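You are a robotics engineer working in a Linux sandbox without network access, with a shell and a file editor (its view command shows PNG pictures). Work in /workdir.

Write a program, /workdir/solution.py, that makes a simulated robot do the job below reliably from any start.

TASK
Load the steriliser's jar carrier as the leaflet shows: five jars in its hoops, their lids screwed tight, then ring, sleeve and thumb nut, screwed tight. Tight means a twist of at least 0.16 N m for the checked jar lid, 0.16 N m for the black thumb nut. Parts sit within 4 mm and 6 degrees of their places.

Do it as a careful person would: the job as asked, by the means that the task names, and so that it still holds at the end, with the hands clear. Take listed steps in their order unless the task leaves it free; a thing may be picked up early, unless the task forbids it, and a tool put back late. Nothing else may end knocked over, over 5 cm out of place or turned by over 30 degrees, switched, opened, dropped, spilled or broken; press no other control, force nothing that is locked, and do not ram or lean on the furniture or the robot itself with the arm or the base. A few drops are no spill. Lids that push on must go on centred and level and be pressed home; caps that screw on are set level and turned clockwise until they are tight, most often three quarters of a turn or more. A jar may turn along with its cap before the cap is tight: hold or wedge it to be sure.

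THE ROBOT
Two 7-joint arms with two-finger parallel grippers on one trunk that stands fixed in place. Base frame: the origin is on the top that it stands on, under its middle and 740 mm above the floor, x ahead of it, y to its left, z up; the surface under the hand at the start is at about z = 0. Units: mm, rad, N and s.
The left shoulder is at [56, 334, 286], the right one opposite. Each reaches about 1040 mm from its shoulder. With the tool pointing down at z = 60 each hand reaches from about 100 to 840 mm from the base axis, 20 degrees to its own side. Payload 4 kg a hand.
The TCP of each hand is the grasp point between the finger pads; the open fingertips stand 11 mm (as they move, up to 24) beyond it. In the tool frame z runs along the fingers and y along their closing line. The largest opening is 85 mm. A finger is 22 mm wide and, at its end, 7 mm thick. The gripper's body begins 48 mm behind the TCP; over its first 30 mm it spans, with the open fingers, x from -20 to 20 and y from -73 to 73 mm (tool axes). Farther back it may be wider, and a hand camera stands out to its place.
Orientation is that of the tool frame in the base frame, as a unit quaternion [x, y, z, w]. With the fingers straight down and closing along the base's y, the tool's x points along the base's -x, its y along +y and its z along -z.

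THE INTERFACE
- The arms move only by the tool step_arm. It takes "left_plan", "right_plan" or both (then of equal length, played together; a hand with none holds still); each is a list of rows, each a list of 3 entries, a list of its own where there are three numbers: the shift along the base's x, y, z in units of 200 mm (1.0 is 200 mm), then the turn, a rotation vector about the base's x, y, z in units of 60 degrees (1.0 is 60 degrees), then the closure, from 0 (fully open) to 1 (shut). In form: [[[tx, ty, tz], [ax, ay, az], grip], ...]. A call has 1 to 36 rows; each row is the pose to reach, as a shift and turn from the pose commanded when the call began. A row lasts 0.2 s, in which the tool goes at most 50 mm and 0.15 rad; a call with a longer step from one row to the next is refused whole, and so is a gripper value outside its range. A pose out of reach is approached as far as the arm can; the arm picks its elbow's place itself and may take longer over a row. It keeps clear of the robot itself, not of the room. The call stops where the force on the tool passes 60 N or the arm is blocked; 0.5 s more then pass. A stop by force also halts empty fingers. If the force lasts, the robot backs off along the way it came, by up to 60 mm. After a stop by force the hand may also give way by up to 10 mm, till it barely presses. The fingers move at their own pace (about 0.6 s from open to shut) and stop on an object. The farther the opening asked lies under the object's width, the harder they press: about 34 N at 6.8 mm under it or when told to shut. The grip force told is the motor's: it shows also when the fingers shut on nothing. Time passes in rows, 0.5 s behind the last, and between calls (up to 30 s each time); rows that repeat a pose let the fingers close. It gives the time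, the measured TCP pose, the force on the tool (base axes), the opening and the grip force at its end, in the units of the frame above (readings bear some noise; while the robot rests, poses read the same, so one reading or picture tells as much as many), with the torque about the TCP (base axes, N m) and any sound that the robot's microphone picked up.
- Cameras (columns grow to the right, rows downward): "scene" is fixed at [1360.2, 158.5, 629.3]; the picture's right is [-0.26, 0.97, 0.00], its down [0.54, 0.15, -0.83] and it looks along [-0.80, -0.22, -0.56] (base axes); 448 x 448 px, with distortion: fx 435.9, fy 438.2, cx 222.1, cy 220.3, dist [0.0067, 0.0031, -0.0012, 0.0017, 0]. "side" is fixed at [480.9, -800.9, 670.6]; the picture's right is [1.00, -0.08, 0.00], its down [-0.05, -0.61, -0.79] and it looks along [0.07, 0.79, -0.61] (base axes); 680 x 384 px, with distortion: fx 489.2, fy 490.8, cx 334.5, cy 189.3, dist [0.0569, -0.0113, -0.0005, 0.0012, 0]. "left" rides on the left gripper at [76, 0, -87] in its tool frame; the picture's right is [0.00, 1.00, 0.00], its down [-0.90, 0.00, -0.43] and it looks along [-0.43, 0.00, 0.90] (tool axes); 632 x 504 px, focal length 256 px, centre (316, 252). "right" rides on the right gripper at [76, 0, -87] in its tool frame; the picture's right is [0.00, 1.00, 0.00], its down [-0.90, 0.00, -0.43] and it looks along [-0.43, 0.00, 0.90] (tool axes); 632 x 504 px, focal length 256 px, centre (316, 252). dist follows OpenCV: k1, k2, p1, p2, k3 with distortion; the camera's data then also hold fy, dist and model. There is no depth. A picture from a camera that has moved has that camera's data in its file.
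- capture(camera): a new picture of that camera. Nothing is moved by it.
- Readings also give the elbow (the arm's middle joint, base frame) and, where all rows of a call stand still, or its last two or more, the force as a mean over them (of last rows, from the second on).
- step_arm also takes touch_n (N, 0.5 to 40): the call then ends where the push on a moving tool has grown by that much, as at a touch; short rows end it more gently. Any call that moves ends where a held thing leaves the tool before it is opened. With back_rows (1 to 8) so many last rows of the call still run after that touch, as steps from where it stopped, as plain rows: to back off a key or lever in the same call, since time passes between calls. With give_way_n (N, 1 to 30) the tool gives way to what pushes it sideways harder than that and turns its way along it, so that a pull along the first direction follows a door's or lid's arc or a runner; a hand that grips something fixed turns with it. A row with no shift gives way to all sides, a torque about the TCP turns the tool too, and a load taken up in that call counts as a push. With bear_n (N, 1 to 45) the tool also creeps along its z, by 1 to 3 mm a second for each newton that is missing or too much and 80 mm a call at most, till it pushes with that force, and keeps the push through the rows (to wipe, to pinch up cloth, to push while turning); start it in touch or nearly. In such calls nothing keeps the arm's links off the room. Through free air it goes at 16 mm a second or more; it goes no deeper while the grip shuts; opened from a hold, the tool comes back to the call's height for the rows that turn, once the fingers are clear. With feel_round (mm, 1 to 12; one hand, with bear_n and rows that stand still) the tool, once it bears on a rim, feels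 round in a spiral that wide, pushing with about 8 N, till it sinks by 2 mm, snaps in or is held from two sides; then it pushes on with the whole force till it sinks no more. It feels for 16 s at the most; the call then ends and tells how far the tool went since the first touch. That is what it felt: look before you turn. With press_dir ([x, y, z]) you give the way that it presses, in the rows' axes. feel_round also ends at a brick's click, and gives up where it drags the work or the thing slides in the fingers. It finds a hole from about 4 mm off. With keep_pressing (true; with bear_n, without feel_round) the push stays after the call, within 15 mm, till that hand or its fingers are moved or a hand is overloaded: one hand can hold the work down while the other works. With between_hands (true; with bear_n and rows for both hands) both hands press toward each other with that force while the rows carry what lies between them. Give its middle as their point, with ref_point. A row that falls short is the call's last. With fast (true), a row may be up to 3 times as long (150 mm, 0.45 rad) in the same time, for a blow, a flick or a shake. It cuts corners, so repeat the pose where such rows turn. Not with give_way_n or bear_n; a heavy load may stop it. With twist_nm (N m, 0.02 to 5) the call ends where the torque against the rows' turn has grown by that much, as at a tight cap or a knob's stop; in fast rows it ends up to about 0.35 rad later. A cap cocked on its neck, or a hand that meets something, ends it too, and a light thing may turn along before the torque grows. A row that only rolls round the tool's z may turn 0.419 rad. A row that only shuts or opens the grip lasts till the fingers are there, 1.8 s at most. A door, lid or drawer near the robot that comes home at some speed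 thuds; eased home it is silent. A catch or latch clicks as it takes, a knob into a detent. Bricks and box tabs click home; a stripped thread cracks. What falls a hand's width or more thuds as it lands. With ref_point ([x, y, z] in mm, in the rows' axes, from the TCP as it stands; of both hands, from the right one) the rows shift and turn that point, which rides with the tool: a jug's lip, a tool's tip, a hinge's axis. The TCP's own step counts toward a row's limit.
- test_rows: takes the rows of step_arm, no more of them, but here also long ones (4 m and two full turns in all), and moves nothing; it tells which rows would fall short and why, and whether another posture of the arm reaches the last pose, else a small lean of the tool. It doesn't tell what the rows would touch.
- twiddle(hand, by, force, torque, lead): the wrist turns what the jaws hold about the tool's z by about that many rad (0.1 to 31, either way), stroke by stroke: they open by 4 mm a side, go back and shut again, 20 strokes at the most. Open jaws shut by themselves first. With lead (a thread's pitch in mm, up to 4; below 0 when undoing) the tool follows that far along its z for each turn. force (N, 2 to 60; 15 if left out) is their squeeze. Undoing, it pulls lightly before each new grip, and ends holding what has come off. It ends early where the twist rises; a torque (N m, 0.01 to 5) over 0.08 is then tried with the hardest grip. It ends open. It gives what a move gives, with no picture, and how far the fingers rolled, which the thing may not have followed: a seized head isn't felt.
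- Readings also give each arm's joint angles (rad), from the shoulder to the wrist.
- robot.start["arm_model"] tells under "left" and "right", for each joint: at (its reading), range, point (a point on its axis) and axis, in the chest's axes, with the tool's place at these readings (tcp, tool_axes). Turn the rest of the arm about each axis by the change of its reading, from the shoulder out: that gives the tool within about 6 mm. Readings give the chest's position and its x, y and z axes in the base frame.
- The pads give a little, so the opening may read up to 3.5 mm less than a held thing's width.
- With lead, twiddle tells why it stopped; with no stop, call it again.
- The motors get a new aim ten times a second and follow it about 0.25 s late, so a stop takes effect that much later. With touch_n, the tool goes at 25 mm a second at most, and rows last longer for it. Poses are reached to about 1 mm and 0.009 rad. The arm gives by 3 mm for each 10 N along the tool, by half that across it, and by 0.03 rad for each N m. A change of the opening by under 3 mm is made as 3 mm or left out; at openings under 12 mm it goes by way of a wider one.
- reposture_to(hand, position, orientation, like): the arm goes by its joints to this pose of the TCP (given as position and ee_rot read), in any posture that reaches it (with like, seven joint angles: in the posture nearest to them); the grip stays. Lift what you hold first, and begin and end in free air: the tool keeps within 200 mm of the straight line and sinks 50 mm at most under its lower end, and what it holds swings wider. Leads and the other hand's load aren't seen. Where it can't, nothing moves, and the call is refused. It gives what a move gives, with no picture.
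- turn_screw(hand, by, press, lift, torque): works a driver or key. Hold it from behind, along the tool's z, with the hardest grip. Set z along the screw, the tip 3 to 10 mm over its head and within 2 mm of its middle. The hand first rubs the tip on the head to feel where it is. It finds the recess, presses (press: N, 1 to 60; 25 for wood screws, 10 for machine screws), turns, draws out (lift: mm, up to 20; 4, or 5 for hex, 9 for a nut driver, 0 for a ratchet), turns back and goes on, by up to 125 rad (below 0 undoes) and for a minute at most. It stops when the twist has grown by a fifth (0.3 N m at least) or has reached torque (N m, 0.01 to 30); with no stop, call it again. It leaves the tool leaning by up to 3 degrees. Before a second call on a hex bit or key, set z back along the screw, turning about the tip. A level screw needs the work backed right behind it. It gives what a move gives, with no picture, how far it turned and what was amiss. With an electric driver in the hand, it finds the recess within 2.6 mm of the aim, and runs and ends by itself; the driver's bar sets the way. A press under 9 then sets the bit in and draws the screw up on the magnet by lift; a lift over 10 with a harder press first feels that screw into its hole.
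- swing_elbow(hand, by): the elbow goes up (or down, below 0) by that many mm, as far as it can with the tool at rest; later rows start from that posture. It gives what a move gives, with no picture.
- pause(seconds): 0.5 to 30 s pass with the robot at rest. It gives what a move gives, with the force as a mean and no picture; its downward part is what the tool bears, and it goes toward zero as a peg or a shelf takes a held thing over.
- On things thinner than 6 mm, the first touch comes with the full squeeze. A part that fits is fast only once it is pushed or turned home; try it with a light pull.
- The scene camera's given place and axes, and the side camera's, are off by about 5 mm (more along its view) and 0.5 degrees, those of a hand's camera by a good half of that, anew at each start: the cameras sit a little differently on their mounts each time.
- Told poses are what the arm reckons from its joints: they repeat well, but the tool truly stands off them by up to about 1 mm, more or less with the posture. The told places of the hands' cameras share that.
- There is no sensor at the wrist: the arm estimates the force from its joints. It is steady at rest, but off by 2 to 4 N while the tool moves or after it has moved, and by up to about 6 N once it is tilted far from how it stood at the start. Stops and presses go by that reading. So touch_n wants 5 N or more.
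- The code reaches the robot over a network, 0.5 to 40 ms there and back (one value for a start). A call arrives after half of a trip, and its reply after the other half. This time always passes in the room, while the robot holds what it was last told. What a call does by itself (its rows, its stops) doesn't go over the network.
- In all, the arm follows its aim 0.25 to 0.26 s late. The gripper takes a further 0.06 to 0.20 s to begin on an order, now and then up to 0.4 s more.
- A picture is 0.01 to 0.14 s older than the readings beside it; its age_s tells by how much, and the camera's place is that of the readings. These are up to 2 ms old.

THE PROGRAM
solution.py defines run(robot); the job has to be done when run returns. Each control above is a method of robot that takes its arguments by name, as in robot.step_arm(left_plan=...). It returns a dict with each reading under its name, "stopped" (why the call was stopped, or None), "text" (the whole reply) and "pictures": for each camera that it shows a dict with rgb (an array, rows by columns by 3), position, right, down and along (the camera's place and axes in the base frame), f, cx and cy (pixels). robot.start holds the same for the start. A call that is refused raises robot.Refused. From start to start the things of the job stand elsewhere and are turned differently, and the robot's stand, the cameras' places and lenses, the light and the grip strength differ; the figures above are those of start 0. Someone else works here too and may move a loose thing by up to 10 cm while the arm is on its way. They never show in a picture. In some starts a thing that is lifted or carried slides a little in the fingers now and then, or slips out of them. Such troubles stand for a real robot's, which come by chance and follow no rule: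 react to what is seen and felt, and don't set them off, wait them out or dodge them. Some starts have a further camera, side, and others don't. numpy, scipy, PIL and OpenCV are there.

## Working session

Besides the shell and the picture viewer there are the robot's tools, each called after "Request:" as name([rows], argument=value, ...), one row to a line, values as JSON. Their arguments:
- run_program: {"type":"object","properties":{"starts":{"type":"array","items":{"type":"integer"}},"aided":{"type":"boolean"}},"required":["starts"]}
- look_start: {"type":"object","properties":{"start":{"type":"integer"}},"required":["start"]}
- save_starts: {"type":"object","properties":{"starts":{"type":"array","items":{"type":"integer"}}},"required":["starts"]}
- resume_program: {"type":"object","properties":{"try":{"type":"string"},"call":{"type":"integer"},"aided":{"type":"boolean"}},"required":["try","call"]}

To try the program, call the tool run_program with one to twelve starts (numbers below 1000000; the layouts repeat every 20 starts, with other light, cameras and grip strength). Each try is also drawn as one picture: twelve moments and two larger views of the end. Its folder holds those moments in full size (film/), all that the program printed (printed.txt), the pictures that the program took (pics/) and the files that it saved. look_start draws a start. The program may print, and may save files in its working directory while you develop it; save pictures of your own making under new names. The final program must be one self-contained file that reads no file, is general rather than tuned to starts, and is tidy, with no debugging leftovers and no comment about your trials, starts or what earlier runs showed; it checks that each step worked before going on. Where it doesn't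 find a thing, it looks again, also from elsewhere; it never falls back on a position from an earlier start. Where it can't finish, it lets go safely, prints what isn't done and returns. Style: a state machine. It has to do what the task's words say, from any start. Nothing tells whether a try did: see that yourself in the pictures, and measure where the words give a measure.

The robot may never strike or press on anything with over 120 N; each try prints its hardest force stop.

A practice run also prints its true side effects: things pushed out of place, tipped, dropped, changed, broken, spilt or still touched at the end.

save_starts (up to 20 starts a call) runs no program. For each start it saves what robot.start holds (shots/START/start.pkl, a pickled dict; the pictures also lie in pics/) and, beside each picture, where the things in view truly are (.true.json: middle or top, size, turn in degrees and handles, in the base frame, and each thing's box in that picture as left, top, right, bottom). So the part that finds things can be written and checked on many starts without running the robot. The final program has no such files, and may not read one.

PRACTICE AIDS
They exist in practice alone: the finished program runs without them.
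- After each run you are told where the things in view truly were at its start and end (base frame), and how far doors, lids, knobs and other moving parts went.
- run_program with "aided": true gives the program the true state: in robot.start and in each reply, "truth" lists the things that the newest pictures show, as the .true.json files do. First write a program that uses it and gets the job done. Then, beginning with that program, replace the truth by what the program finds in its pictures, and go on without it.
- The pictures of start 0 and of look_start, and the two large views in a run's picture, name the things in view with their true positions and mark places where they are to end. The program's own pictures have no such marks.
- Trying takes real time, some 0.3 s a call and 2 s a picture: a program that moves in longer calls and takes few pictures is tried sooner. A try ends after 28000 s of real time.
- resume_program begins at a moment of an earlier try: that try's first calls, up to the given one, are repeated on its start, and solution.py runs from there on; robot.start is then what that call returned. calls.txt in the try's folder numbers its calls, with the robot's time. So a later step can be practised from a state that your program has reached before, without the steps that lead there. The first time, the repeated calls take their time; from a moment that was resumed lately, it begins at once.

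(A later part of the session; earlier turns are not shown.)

View /workdir/runs/039_start200/film.png

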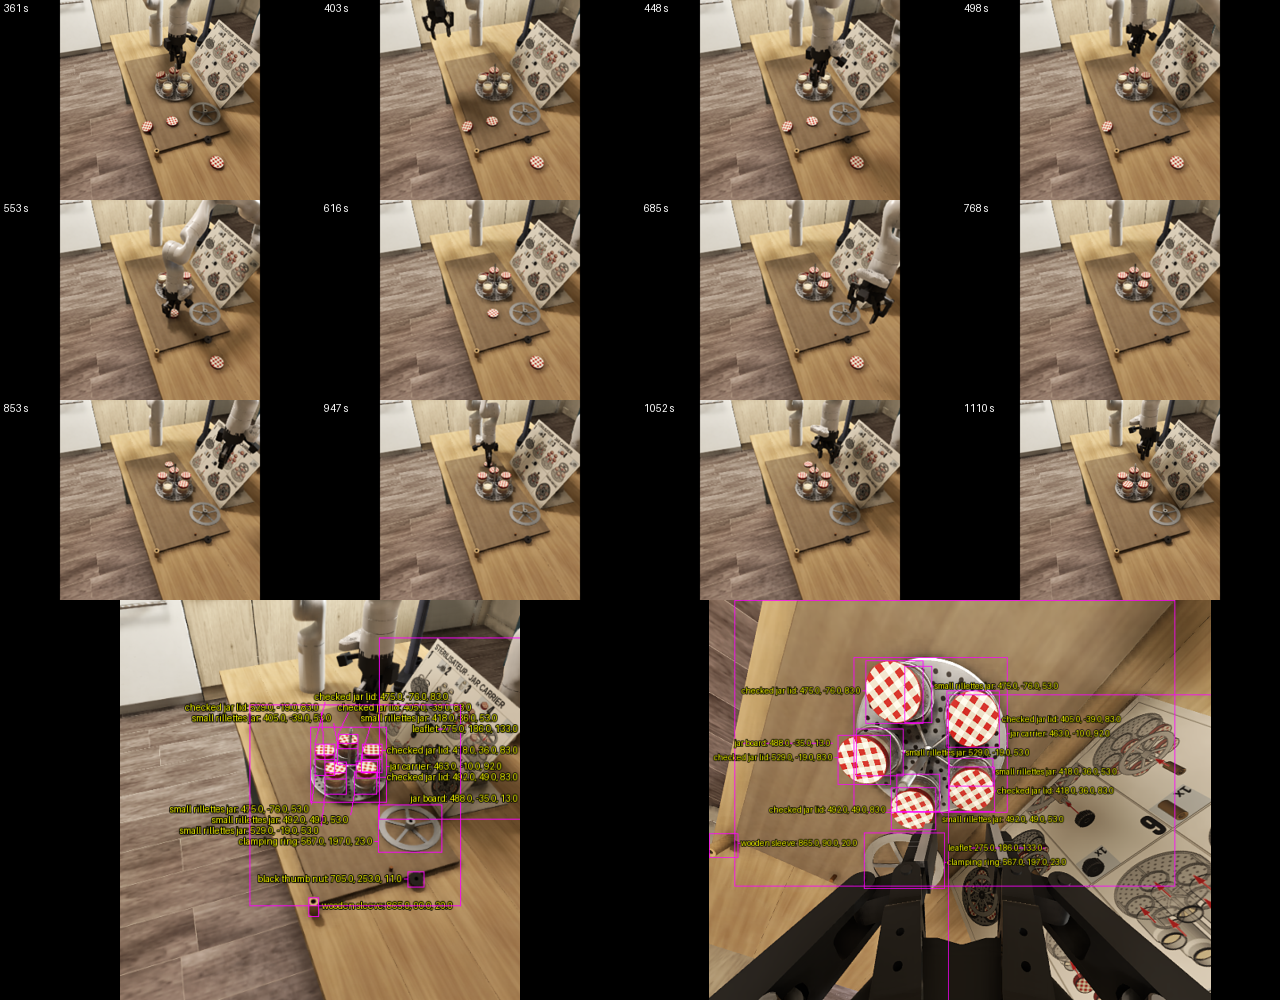

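```bash
cd /workdir && cat src/e_plan.py
```

```text
# ---------------------------------------------------------------- planning how a part is taken and carried

# Height of the grip above the part's foot, how far the fingertips pass that, and the opening on the way in.
GRIPS = {"jar": (46, 8, 75), "lid": (6, 4, 66), "ring": (18, 4, 45), "sleeve": (26, 4, 40), "nut": (9, 4, 50),
         "post": (12, 4, 20)}
STROKE = 1.2
CLEARANCE, CARRIER_SHIFT = 7.0, 40.0
RAISES = 17, 70, 240
TOPPLING_AXIS, TOPPLING_HEIGHT = vec(0.87, 0, 0.5), 40.0
# How steeply the hand that holds a jar comes down and how far the hand on its lid leans away, the handiest first.
SLANTS = np.radians([(14, 0), (20, 0), (25, 0), (30, 0), (30, 10), (35, 10), (35, 0), (35, 20), (40, 10), (40, 20),
                     (40, 0), (45, 20), (45, 10), (50, 20), (50, 10)])
CLAMP_OPENING, CLAMP_RETREAT = 63.0, 100.0


def grasp_pose(world, thing, R):
    """The tool's pose, with these axes, in which the pads lie on the thing; None where there is no room."""
    level, overlap, opening = GRIPS[thing.kind]
    axis = thing.sense * thing.axis
    lean = -float(R[:, 0] @ axis)
    corner = np.clip(25 * lean, -7, 7) if thing.flat else 0
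    if not thing.flat:
        level += (thing.height / 2 - level) * abs(lean)
    p = thing.centre + (level - thing.height / 2) * axis - R @ (corner, 0, fingertip(thing.grip_width) - overlap)
    skip = [thing] + [t for t in world.fitted() if gap(t.centre, thing.centre) < t.radius]
    for lift in np.arange(0, 3.1, 0.5):
        pose = p + lift * (axis if thing.flat else UP), R
        if min(room(world, [pose], opening)[0], room(world, [pose], thing.grip_width, skip)[0]) > 1.4:
            return pose
    return None


def room(world, poses, opening, skip=()):
    """The gripper's distance from the nearest thing in each pose."""
    hand = hand_spheres(opening)
    points = np.array([p + hand[:, :3] @ R.T for p, R in poses])
    return (world.distance(points, skip) - hand[:, 3]).min(1)


def looking_poses(pose, side):
    """Two poses on the way to a grasp from which the thing is measured."""
    p, R = pose
    return [(p - 110 * R[:, 2] + 45 * side * R[:, 1], R), (p - 55 * R[:, 2], R)]


def turned(pose, angle, about):
    """A tool pose turned about the vertical through a place."""
    return about + rot(angle * UP) @ (pose[0] - about), rot(angle * UP) @ pose[1]


def thinned(poses, shift=28.0, turn=0.14):
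    """Evenly paced poses along the same path, which start and end slowly."""
    dense = [p for a, b in zip(poses, poses[1:]) for p in between(a, b, steps_between(a, b, shift / 7, turn / 7))]
    kept = [poses[0]]
    for i, (pose, after) in enumerate(zip(dense, dense[1:])):
        ease = min(1, 0.35 + min(i, len(dense) - i) / 20)
        if steps_between(kept[-1], after, shift * ease, turn) > 1:
            kept.append(pose)
    return kept[1:] + [poses[-1]]


class Carry:
    """The ways of taking a held thing to a goal, just above what lies between, so that a slip does no harm."""

    def __init__(self, hand, load, goal, clearance=CLEARANCE):
        self.hand, self.world, self.load, self.goal, self.clearance = hand, hand.world, load, goal, clearance
        self.reach = math.hypot(load.radius, load.height / 2) if load.lying else load.radius
        self.way = None

    def endings(self, start, held):
        """Turns about the vertical, the best first, each with the poses that set the thing down."""
        goal, kind, thing = self.goal, self.goal.kind, held.moved(start[1], start[0])
        aside = thing.axis if goal.lying else np.cross(thing.axis, np.cross(thing.axis, start[1][:, 2]))
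        righting = swing(thing.axis, math.cos(goal.tilt) * UP + math.sin(goal.tilt) * unit(at_height(aside, 0)))
        if goal.lying:
            turns = wrap(bearing(goal.axis) - bearing(thing.axis)) + np.pi * np.arange(-1, 2)
        elif kind == "ring" and goal.fitted:
            turns = (goal.spin - thing.spin) % FIFTH + FIFTH * np.arange(-4, 4)
        else:
            turns = np.radians(np.arange(-240, 241, 15))
        skip = [self.load, "floor"] + [t for t in self.world.fitted() if kind == "lid" and t.slot == goal.slot]
        skip += ["carrier"] * (goal.fitted and ENTRIES[kind] == POST_TOP)
        options = []
        for turn in turns:
            R = rot(turn * UP) @ righting @ start[1]
            poses = [(goal.centre - R @ held.centre, R)]
            if goal.fitted and kind in SCREWED_DOWN:
                poses += [turned(poses[0], angle, goal.centre) for angle in (-STROKE / 2, -STROKE)]
            poses.append((poses[-1][0] - RETREAT * R[:, 2], poses[-1][1]))
            free = room(self.world, poses, goal.grip_width + 10, skip).min()
            if free > 2 and room(self.world, poses[:1], goal.grip_width, [self.load] + skip[2:])[0] > -1:
                options.append((0.4 * abs(turn) + 0.4 * max(12 - free, 0), turn, righting, poses))
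        return [option[1:] for option in sorted(options, key=lambda option: option[0])]

    def path(self, start, held, turn, righting):
        """Poses from the start to just above the goal, and by how much the hand's size made them higher."""
        world, shell = self.world, held.shell()
        if self.way is None:
            self.way = world.low_way(start[0] + start[1] @ held.centre, self.goal.centre,
                                     max(self.reach, held.grip_width / 2 + 14) + 6, [self.load],
                                     self.hand.chain.shoulder)
        along = np.r_[0, np.linalg.norm(np.diff(self.way, axis=0), axis=1).cumsum()]
        share = np.linspace(0, 1, int(max(along[-1] / 10, (abs(turn) + norm(rotvec(righting))) / 0.07)) + 2)
        axes = [rot(turn * k * UP) @ rot(rotvec(righting) * k) @ start[1] for k in np.clip(share * 1.15, 0, 1)]
        places = np.column_stack([np.interp(share * along[-1], along, w) for w in (*self.way.T, 0 * along)])
        ground = world.relief(places, self.reach + 6, [self.load])
        ground += np.where(ground > BOARD_TOP, 5, 0)
        places -= [R @ held.centre for R in axes]
        lowest = places[:, 2] = ground + self.clearance - [(shell @ R[2]).min() for R in axes]
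        for _ in range(30):
            tight = room(world, list(zip(places, axes)), held.grip_width, [self.load]) < 4
            if not tight.any():
                break
            places[tight, 2] += 8
        raised = (places[:, 2] - lowest).max()
        apart = np.abs(share[:, None] - share) * max(along[-1], 40)
        places[:, 2] = (places[:, 2] - 2.5 * np.maximum(apart - 10, 0)).max(1)
        lifted = at_height(start[0], places[0, 2]), start[1]
        return thinned([start, lifted]) + thinned([lifted, *zip(places, axes)]), raised

    def options(self, start, held, most_raised, count):
        """Paths that end within the arm's reach, each with the poses that follow it."""
        for turn, righting, ending in self.endings(start, held):
            if self.hand.posture_for(ending)[0] is None:
                continue
            path, raised = self.path(start, held, turn, righting)
            if raised <= most_raised:
                yield path, ending
            count -= 1
            if not count:
                return

    def posture(self, grasp, side, most_raised):
        """The posture at the first look from which the whole transfer can be made, or None."""
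        for path, ending in self.options(grasp, self.load.held_from(grasp), most_raised, 4):
            posture = self.hand.posture_for(looking_poses(grasp, side) + [grasp] + path[1::2] + ending)[0]
            if posture is not None:
                return posture
        return None

    def onward(self, start, held):
        """The lowest path from a start pose that the arm can follow from its present posture, or None."""
        hand = self.hand
        for most_raised in RAISES:
            for path, ending in self.options(start, held, most_raised, 12):
                if len(hand.follow(hand.joints[None], [hand.aim, start] + path[1::2] + ending, 0)[0]):
                    return path
        return None


class Transfer:
    """One part's way from where it is to a goal: its slot in the carrier, or a free place on the board."""

    def __init__(self, hand, thing, goal, pose, side, posture):
        self.hand, self.thing, self.goal, self.pose, self.side, self.posture = hand, thing, goal, pose, side, posture


class Clamp:
    """How two hands share a closed jar: one holds it from the side, just above its hoop, the other turns the lid.

    The fingers of both lie in the same two planes, so each takes the jar with the edge of its pads alone,
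    and the steeper the holder comes down, the less the other may turn to either side.
    """

    def __init__(self, holder, way, slant, rolls):
        self.holder, self.turner, self.way, (self.rise, lean) = holder, holder.other, heading(way), slant
        self.axes = tool(way + np.pi, np.pi / 2 - self.rise) @ rot(rolls[0] * UP), tool(way, lean) @ rot(rolls[1] * UP)
        self.sweep = min(0.3, (0.215 + 0.18 * lean) / self.rise - 0.2)
        self.side = self.postures = None

    def crossing(self, lid):
        """How far the holder's wrist is on the other arm's side of the robot."""
        return -self.holding(lid, self.holder.chain.hand + 100)[0][1] * np.sign(self.holder.chain.shoulder[1])

    def holding(self, lid, back=0.0):
        R = self.axes[0]
        corner = at_height(lid.centre, HOOP_TOP + 2.5) + (22 * math.sin(self.rise) - 5) * self.way
        return corner + 11 * np.sign(R[2, 0]) * R[:, 0] - (fingertip(2 * SIZES["jar"][0]) + back) * R[:, 2], R

    def turning(self, lid, angle=0.0, back=0.0):
        R = self.axes[1]
        tips = at_height(lid.centre, SCREWED_DOWN["lid"] + 4) - 5.5 * np.sign(R[:, 0] @ self.way) * R[:, 0]
        return turned((tips - (fingertip(lid.grip_width) + back) * R[:, 2], R), angle, lid.centre)

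    def twist(self, lid):
        """The twist between lid and jar, as the mean of what the two arms feel."""
        return (self.turner.twist_about(lid.centre) - self.holder.twist_about(lid.centre)) / 2

    def cost(self, lid):
        """Finds the postures from which both arms come in, and tells how awkward that is."""
        world, hands = self.holder.world, (self.holder, self.turner)
        skip = [lid, world.in_slot("jar", lid.slot)]
        held = [self.holding(lid, back) for back in np.linspace(RETREAT, 0, 3)]
        turns = [self.turning(lid, 0, back) for back in np.linspace(CLAMP_RETREAT, 25, 4)]
        turns += [self.turning(lid, angle) for angle in (self.sweep, 0, -self.sweep)]
        if room(world, held, CLAMP_OPENING, skip).min() < 1.5:
            return math.inf
        self.side = max((1, -1), key=lambda side: room(world, looking_poses(turns[-2], side), CLAMP_OPENING).min())
        turns = looking_poses(turns[-2], self.side) + turns
        body = hand_spheres(CLAMP_OPENING)
        body = body[body[:, 3] > 0]
        bodies = [(p + body[:, :3] @ R.T, body[:, 3]) for p, R in (held[-1], turns[-1], turns[-2], turns[-3])]
        free = min(room(world, held, CLAMP_OPENING, skip + ["carrier"]).min(),
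                   room(world, turns, CLAMP_OPENING, skip).min(), *(apart(*bodies[0], *b) - 4 for b in bodies[1:]))
        if free < 2.5:
            return math.inf
        self.postures, costs = zip(*(hand.posture_for(poses, hand.parked)
                                     for hand, poses in zip(hands, (held, turns[:2] + turns[-3:]))))
        if sum(costs) == math.inf or self.turner.link_room(self.postures[1][None], self.postures[0])[0] < 8:
            return math.inf
        arms = [hand.spheres(hand.chain.refine(q, *pose, 20)[0], CLAMP_OPENING)
                for hand, q, pose in zip(hands, self.postures, (held[-1], turns[-2]))]
        if min(apart(a[2][0], a[3], b[i][0], b[i + 1]) for a, b in (arms, arms[::-1]) for i in (0, 2)) < 30:
            return math.inf
        return sum(costs) + 1.5 * max(8 - free, 0)


def apart(centres, radii, other_centres, other_radii):
    """The least distance between two sets of spheres."""
    return (np.linalg.norm(centres[:, None] - other_centres, axis=-1) - radii[:, None] - other_radii).min()


class Planner:
    """Chooses hand, grasp and path. What cannot be fitted straight from above is first stood on the board."""

    def __init__(self, rig):
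        self.rig, self.world = rig, rig.world
        self.random, self.variety = np.random.default_rng(0), 0.0
        self.effort = 0

    def vary(self):
        """Lets chance have more say in the choices, so that what did not work is not merely repeated."""
        self.variety = min(self.variety + 1, 4)

    def plan(self, things):
        """The transfer to be made next with one of these things, or None; awkward ones are tried last."""
        on_the_jars = [thing for thing in things if thing.centre[2] > SEATS["lid"]]
        things = sorted(on_the_jars or things, key=lambda thing: gap(thing.centre, self.world.carrier.centre))
        for self.effort in range(len(RAISES)):
            for planner in self.fitting, self.standing, self.laying:
                for thing in things:
                    transfer = planner(thing)
                    if not transfer and thing.look == "lying sleeve":
                        thing.axis = -thing.axis
                        transfer = planner(thing)
                    if transfer:
                        return transfer
        return None

    def clamp(self, lid):
        """The handiest way of holding a jar while its lid is turned, or None."""
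        ways = bearing(lid.centre - self.world.carrier.centre) + np.radians(np.arange(-50, 51, 5))
        for crossed, slant in itertools.product((False, True), SLANTS):
            clamps = [Clamp(hand, way, slant, rolls) for hand in self.rig.hands for way in ways
                      for rolls in itertools.product((0, np.pi), repeat=2)]
            clamps = [clamp for clamp in clamps if (clamp.crossing(lid) > 110) == crossed]
            costs = [clamp.cost(lid) + self.variety * self.random.random() for clamp in clamps]
            if min(costs, default=math.inf) < math.inf:
                return clamps[int(np.argmin(costs))]
        return None

    def roomier_place(self, lid):
        """A free place for the carrier, close by, at which the hands could get at this lid and its jar, or None."""
        world, present = self.world, self.world.carrier
        for turn in np.radians([0, 45, -45, 90, -90, 135, -135, 180]):
            place = present.centre + CARRIER_SHIFT * heading(world.leaflet.yaw - np.pi / 2 + turn)
            crowded = any(gap(place, t.centre) < PLATE_RADIUS + t.radius + 8 for t in world.things if not t.fitted)
            if world.within_board(place) > 90 and not crowded:
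                world.move_carrier(Flat(*place[:2], present.yaw))
                clamp = self.clamp(lid)
                world.move_carrier(present)
                if clamp is not None:
                    return place
        return None

    def hands_for(self, thing):
        """The hands that may take a thing, the nearer first."""
        near, far = sorted(self.rig.hands, key=lambda hand: gap(hand.chain.shoulder, thing.centre))
        farther = gap(far.chain.shoulder, thing.centre) - gap(near.chain.shoulder, thing.centre)
        return [near, far] if farther < 230 or self.effort else [near]

    def fitting(self, thing):
        if thing.tilt > 0.07:
            return None
        goals = [self.world.seat(thing.kind, slot) for slot in self.world.free_slots(thing.kind)]
        first = self.world.leaflet.centre if thing.kind == "jar" else self.hands_for(thing)[0].chain.shoulder
        return self.transfer(thing, [0], sorted(goals, key=lambda goal: gap(goal.centre, first)), None)

    def standing(self, thing):
        """A thing that lies on its top is swung round as far as the hand can go, and falls the rest of the way."""
        if thing.overturned:
            goals = [Thing(thing.kind, spot + UP * TOPPLING_HEIGHT, TOPPLING_AXIS) for spot in self.spots(thing)]
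            return self.transfer(thing, [65, 60, 55], goals, None)
        goals = [Thing(thing.kind, spot + UP * thing.height / 2) for spot in self.spots(thing)]
        leans = [45, 60, 72][:2 + self.effort] if thing.lying else [0, 15, 30, 45, 60]
        return self.transfer(thing, leans, goals, self.fitting)

    def laying(self, thing):
        """A thing that cannot be stood up where it is is first laid somewhere handier."""
        if thing.overturned:
            goals = [Thing(thing.kind, spot + UP * thing.height / 2, -UP) for spot in self.spots(thing)]
            return self.transfer(thing, [0, 15, 30, 45], goals, self.standing)
        if not thing.lying:
            return None
        shoulder = self.hands_for(thing)[0].chain.shoulder
        goals = [Thing(thing.kind, spot + UP * thing.radius, way * np.cross(UP, spot - shoulder))
                 for spot in self.spots(thing) for way in (1, -1)]
        return self.transfer(thing, [90, 105, 120, 135] + [75, 60, 45] * thing.leaning, goals, self.standing)

    def leads_on(self, thing, goal, planner):
        """Whether the next transfer could be planned with the thing at this goal."""
        present = Thing(thing.kind, thing.centre, thing.axis, thing.spin)
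        thing.adopt(goal)
        try:
            return planner(thing) is not None
        finally:
            thing.adopt(present)

    def spots(self, thing):
        """Free places on the board: the handiest for one arm, then the handiest for both."""
        world = self.world
        local = np.stack(np.meshgrid(*(np.arange(-h, h, 10.0) for h in BOARD_HALF), [BOARD_TOP]), -1).reshape(-1, 3)
        places, inside = world.board.to_base(local), -box_distance(local[:, :2], BOARD_HALF)
        size = thing.height / 2 + 10 if thing.lying else thing.radius
        free = np.min([world.distance(places + UP * z, [thing, "floor"]) for z in (5, 40)], axis=0) - size
        cost = (np.linalg.norm(places - thing.centre, axis=1) + 5 * np.maximum(55 - free, 0)
                + 5 * np.maximum(size + 40 - inside, 0) + 2 * np.maximum(130 - world.leaflet_distance(places), 0))
        cost[(free < 14) | (inside < size + 8)] = np.inf
        reaches = [np.linalg.norm(places[:, :2] - hand.chain.shoulder[:2], axis=1) for hand in self.rig.hands]
        strain = [4 * np.maximum(np.maximum(400 - reach, reach - 640), 0) for reach in reaches]
        return [*peaks(places, -cost - np.minimum(*strain), 70, 3), *peaks(places, -cost - np.maximum(*strain), 70, 3)]

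    def grasps(self, hand, thing, lean):
        """Grasps of the thing that the hand can reach, the best first."""
        axis = thing.sense * thing.axis
        if angle_between(axis, UP) < 0.07:
            yaws = np.radians(np.arange(0, 360, 15))
        else:
            yaws = bearing(axis) + np.radians([0, 180, 15, -15, 165, 195] + [35, -35, 145, 215] * thing.flat)
        found, opening = [], GRIPS[thing.kind][2]
        for yaw, pitch in itertools.product(yaws, {lean, -lean}):
            R = swing(UP, axis) @ tool(yaw, math.radians(pitch))
            seen_from_above = angle_between(R @ (LENS - 55 * UP), UP) < (0.9 if self.effort < 2 else 1.2)
            pose = grasp_pose(self.world, thing, R) if R[2, 2] < -0.3 and seen_from_above else None
            if pose is None or not len(hand.chain.postures(*pose)):
                continue
            for side in 1, -1:
                poses = looking_poses(pose, side)
                cost = hand.posture_for(poses + [pose])[1] if room(self.world, poses, opening).min() > 8 else math.inf
                if cost < math.inf:
                    free = room(self.world, [pose], opening, [thing, "floor"])[0]
                    cost += self.variety * self.random.random()
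                    found.append((cost + 0.4 * max(14 - free, 0) + 6 * abs(R[2, 1]), pose, side))
                    break
        return [grasp[1:] for grasp in sorted(found, key=lambda grasp: grasp[0])]

    def transfer(self, thing, leans, goals, next_planner):
        """The first workable transfer, with the least lean of the hand against the thing's axis."""
        hands, dead_ends = self.hands_for(thing), []
        carries = [Carry(hand, thing, goal) for hand in hands for goal in goals]
        for lean in leans:
            for hand in hands:
                grasps = self.grasps(hand, thing, lean)
                for carry in (carry for carry in carries if carry.hand is hand and carry.goal not in dead_ends):
                    for pose, side in grasps[:3] + grasps[3::4]:
                        posture = carry.posture(pose, side, RAISES[self.effort])
                        if posture is None:
                            continue
                        if next_planner is None or self.leads_on(thing, carry.goal, next_planner):
                            return Transfer(hand, thing, carry.goal, pose, side, posture)
                        dead_ends.append(carry.goal)
                        break
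        return None
```

```bash
cd /workdir && sed -n 920,962p runs/039_start200/log.txt | cut -c1-200; echo ...; sed -n 1168,1182p runs/039_start200/log.txt | cut -c1-200
```

```text
  774 STATE set_down 
  776    #312 step r t947 [279.1 -130.2 34.5] yaw 120 tilt 0.2 Fz 2.5 Tz -0.02 w 51.8 20.9 touch_n=6     stopped in row 3 (right hand): the force on the tool changed by as much as was asked
  778    #313 step r t948 [279.1 -130.2 34.4] yaw 120 tilt 0.3 Fz 2.0 Tz -0.02 w 62.6 0.1 twist_nm=2    
  779    #314 step r t949 [279.4 -130.4 85.1] yaw 120 tilt 0.2 Fz -0.1 Tz 0.06 w 62.6 0.0 twist_nm=2    
  779 STATE choose 
  779 STATE fetch right lid at (278.9, -129.9, 17.2), tilted 0 deg -> lid at (529.3, -17.7, 85.5), tilted 0 deg slot 0 lean 0
  780    #315 step r t950 [279.3 -130.5 84.8] yaw 120 tilt 0.2 Fz 0.0 Tz 0.05 w 65.5 0.0 twist_nm=2    
  782    #316 repo r t953 [256.5 -169.5 144.7] yaw 150 tilt 0.3 Fz -0.7 Tz 0.09 w 65.5 0.1     
  783    #317 capture 68
  783   search_parts lid at (280.2, -129.6, 17.2), tilted 0 deg v0.00 err[0.2 0.4 -0.2] tilt0
  783    #318 step r t954 [278.8 -130.2 88.6] yaw 150 tilt 0.2 Fz 1.0 Tz 0.01 w 65.5 0.1     
  784    #319 capture 69
  784   search_parts lid at (280.2, -129.6, 17.2), tilted 0 deg v0.00 err[0.2 0.4 -0.2] tilt0
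  785    #320 step r t955 [279.7 -129.7 60.5] yaw 150 tilt 0.0 Fz 0.1 Tz -0.02 w 65.5 0.0     
  786    #321 step r t957 [279.8 -130.0 34.6] yaw 150 tilt 0.1 Fz 0.6 Tz 0.14 w 65.5 0.0 touch_n=10    
  789    #322 step r t958 [280.2 -129.7 34.8] yaw 150 tilt 0.1 Fz 0.5 Tz 0.19 w 51.8 23.6 twist_nm=2    
  789    #323 capture 70
  789 STATE carry 
  797    #324 step r t963 [529.5 -18.2 119.4] yaw 180 tilt 0.1 Fz 0.8 Tz 0.04 w 51.8 23.7     
  797 STATE insert 
  797    #325 capture 71
  798   measure_held lid at (529.5, -18.2, 101.9), tilted 0 deg v0.70 d[0.0 0.0 0.0] err[0.5 -0.2 -0.6] tilt0
  798   match_holes s10.4 d[0.5 0.1] -0.1 err[1.2 1.3 0.0] tilt0 spin-0.1
  798   measure_fitted lid2 z77.8 t0 v0.00 d[0.0 0.0 0.0] err[0.0 1.5 0.0] tilt0
  798   measure_fitted lid3 z75.2 t0 v1.07 d[-3.1 -0.5 -2.6] err[-2.9 0.4 -2.6] tilt0
  798   measure_fitted jar0 z20.9 t0 v0.38 d[0.8 -0.3 2.7] err[1.1 1.0 0.9] tilt0
  798   measure_fitted lid4 z78.1 t0 v0.00 d[0.0 0.0 0.0] err[1.1 1.8 -0.2] tilt0
  798   measure_fitted lid1 z78.1 t0 v0.00 d[0.0 0.0 0.0] err[0.5 1.6 -0.1] tilt0
  799    #326 step r t964 [529.5 -18.2 119.3] yaw 180 tilt 0.1 Fz 0.7 Tz 0.04 w 51.8 23.7     
  802    #327 step r t966 [530.0 -18.4 105.9] yaw 180 tilt 0.1 Fz 1.6 Tz 0.02 w 51.8 22.9 touch_n=6     stopped in row 5 (right hand): the force on the tool changed by as much as was asked
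  807    #328 step r t968 [529.9 -18.1 104.1] yaw -180 tilt 0.5 Fz 8.8 Tz 0.06 w 51.8 24.1 bear_n=8    
  809    #329 repo r t969 [530.0 -18.1 104.1] yaw -180 tilt 0.5 Fz 2.6 Tz 0.03 w 51.8 23.5     
  810    #330 capture 72
  810   measure_held lid at (529.1, -18.3, 86.5), tilted 7 deg v0.69 d[-0.9 0.1 0.1] err[0.1 -0.3 -1.0] tilt7
  812    #331 step r t970 [529.5 -18.1 118.9] yaw 180 tilt 0.4 Fz 1.1 Tz 0.02 w 51.8 23.8 twist_nm=2    
  812 TROUBLE insert the lid does not go down in its place 
  812 STATE recover 
  818    #332 step r t975 [279.6 -129.7 54.2] yaw -180 tilt 7.1 Fz 0.2 Tz 0.13 w 51.5 18.2     
  818 STATE set_down 
  821    #333 step r t977 [279.4 -129.7 33.5] yaw 180 tilt 7.1 Fz 1.7 Tz 0.04 w 51.5 18.0 touch_n=6     stopped in row 6 (right hand): the force on the tool changed by as much as was asked
  824    #334 step r t978 [279.4 -129.7 33.4] yaw 180 tilt 7.1 Fz 1.2 Tz 0.05 w 62.3 0.0 twist_nm=2    
  824    #335 step r t979 [272.7 -129.6 83.2] yaw 180 tilt 7.1 Fz -0.3 Tz -0.03 w 62.6 0.1 twist_nm=2    
  824 STATE survey 
...
  904 STATE carry 
  910    #371 step r t1068 [528.1 -18.4 119.8] yaw 180 tilt 0.3 Fz -0.3 Tz 0.1 w 52.6 23.5     
  910 STATE insert 
  911    #372 capture 88
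  911   measure_held lid at (528.4, -18.5, 102.8), tilted 0 deg v0.67 d[0.0 0.0 0.0] err[0.4 0.5 -0.2] tilt0
  911   match_holes s10.2 d[0.4 0.2] 0.3 err[1.2 0.8 0.0] tilt0 spin0.0
  911   measure_fitted lid2 z78.3 t0 v0.00 d[0.0 0.0 0.0] err[0.1 0.9 0.5] tilt0
  911   measure_fitted lid3 z75.2 t0 v1.06 d[-3.1 -0.7 -3.0] err[-2.6 0.0 -2.6] tilt0
  911   measure_fitted jar0 z16.0 t0 v0.38 d[-0.5 -0.2 -3.5] err[0.1 0.7 -4.0] tilt0
  911   measure_fitted lid4 z78.2 t0 v0.00 d[0.0 0.0 0.0] err[0.8 1.5 -0.0] tilt0
  911   measure_fitted lid1 z78.8 t0 v0.00 d[0.0 0.0 0.0] err[0.5 1.0 0.6] tilt0
  913    #373 step r t1069 [528.4 -18.5 119.8] yaw 180 tilt 0.3 Fz -0.3 Tz 0.09 w 52.6 23.4     
  916    #374 step r t1071 [528.9 -18.7 102.3] yaw 180 tilt 0.2 Fz 0.7 Tz 0.12 w 52.6 22.7 touch_n=6     stopped in row 6 (right hand): the force on the tool changed by as much as was asked
  916 STATE screw_lid 
  917    #375 step r t1072 [528.9 -18.7 102.3] yaw -180 tilt 0.2 Fz 4.1 Tz 0.12 w 52.6 23.0 twist_nm=2    
```

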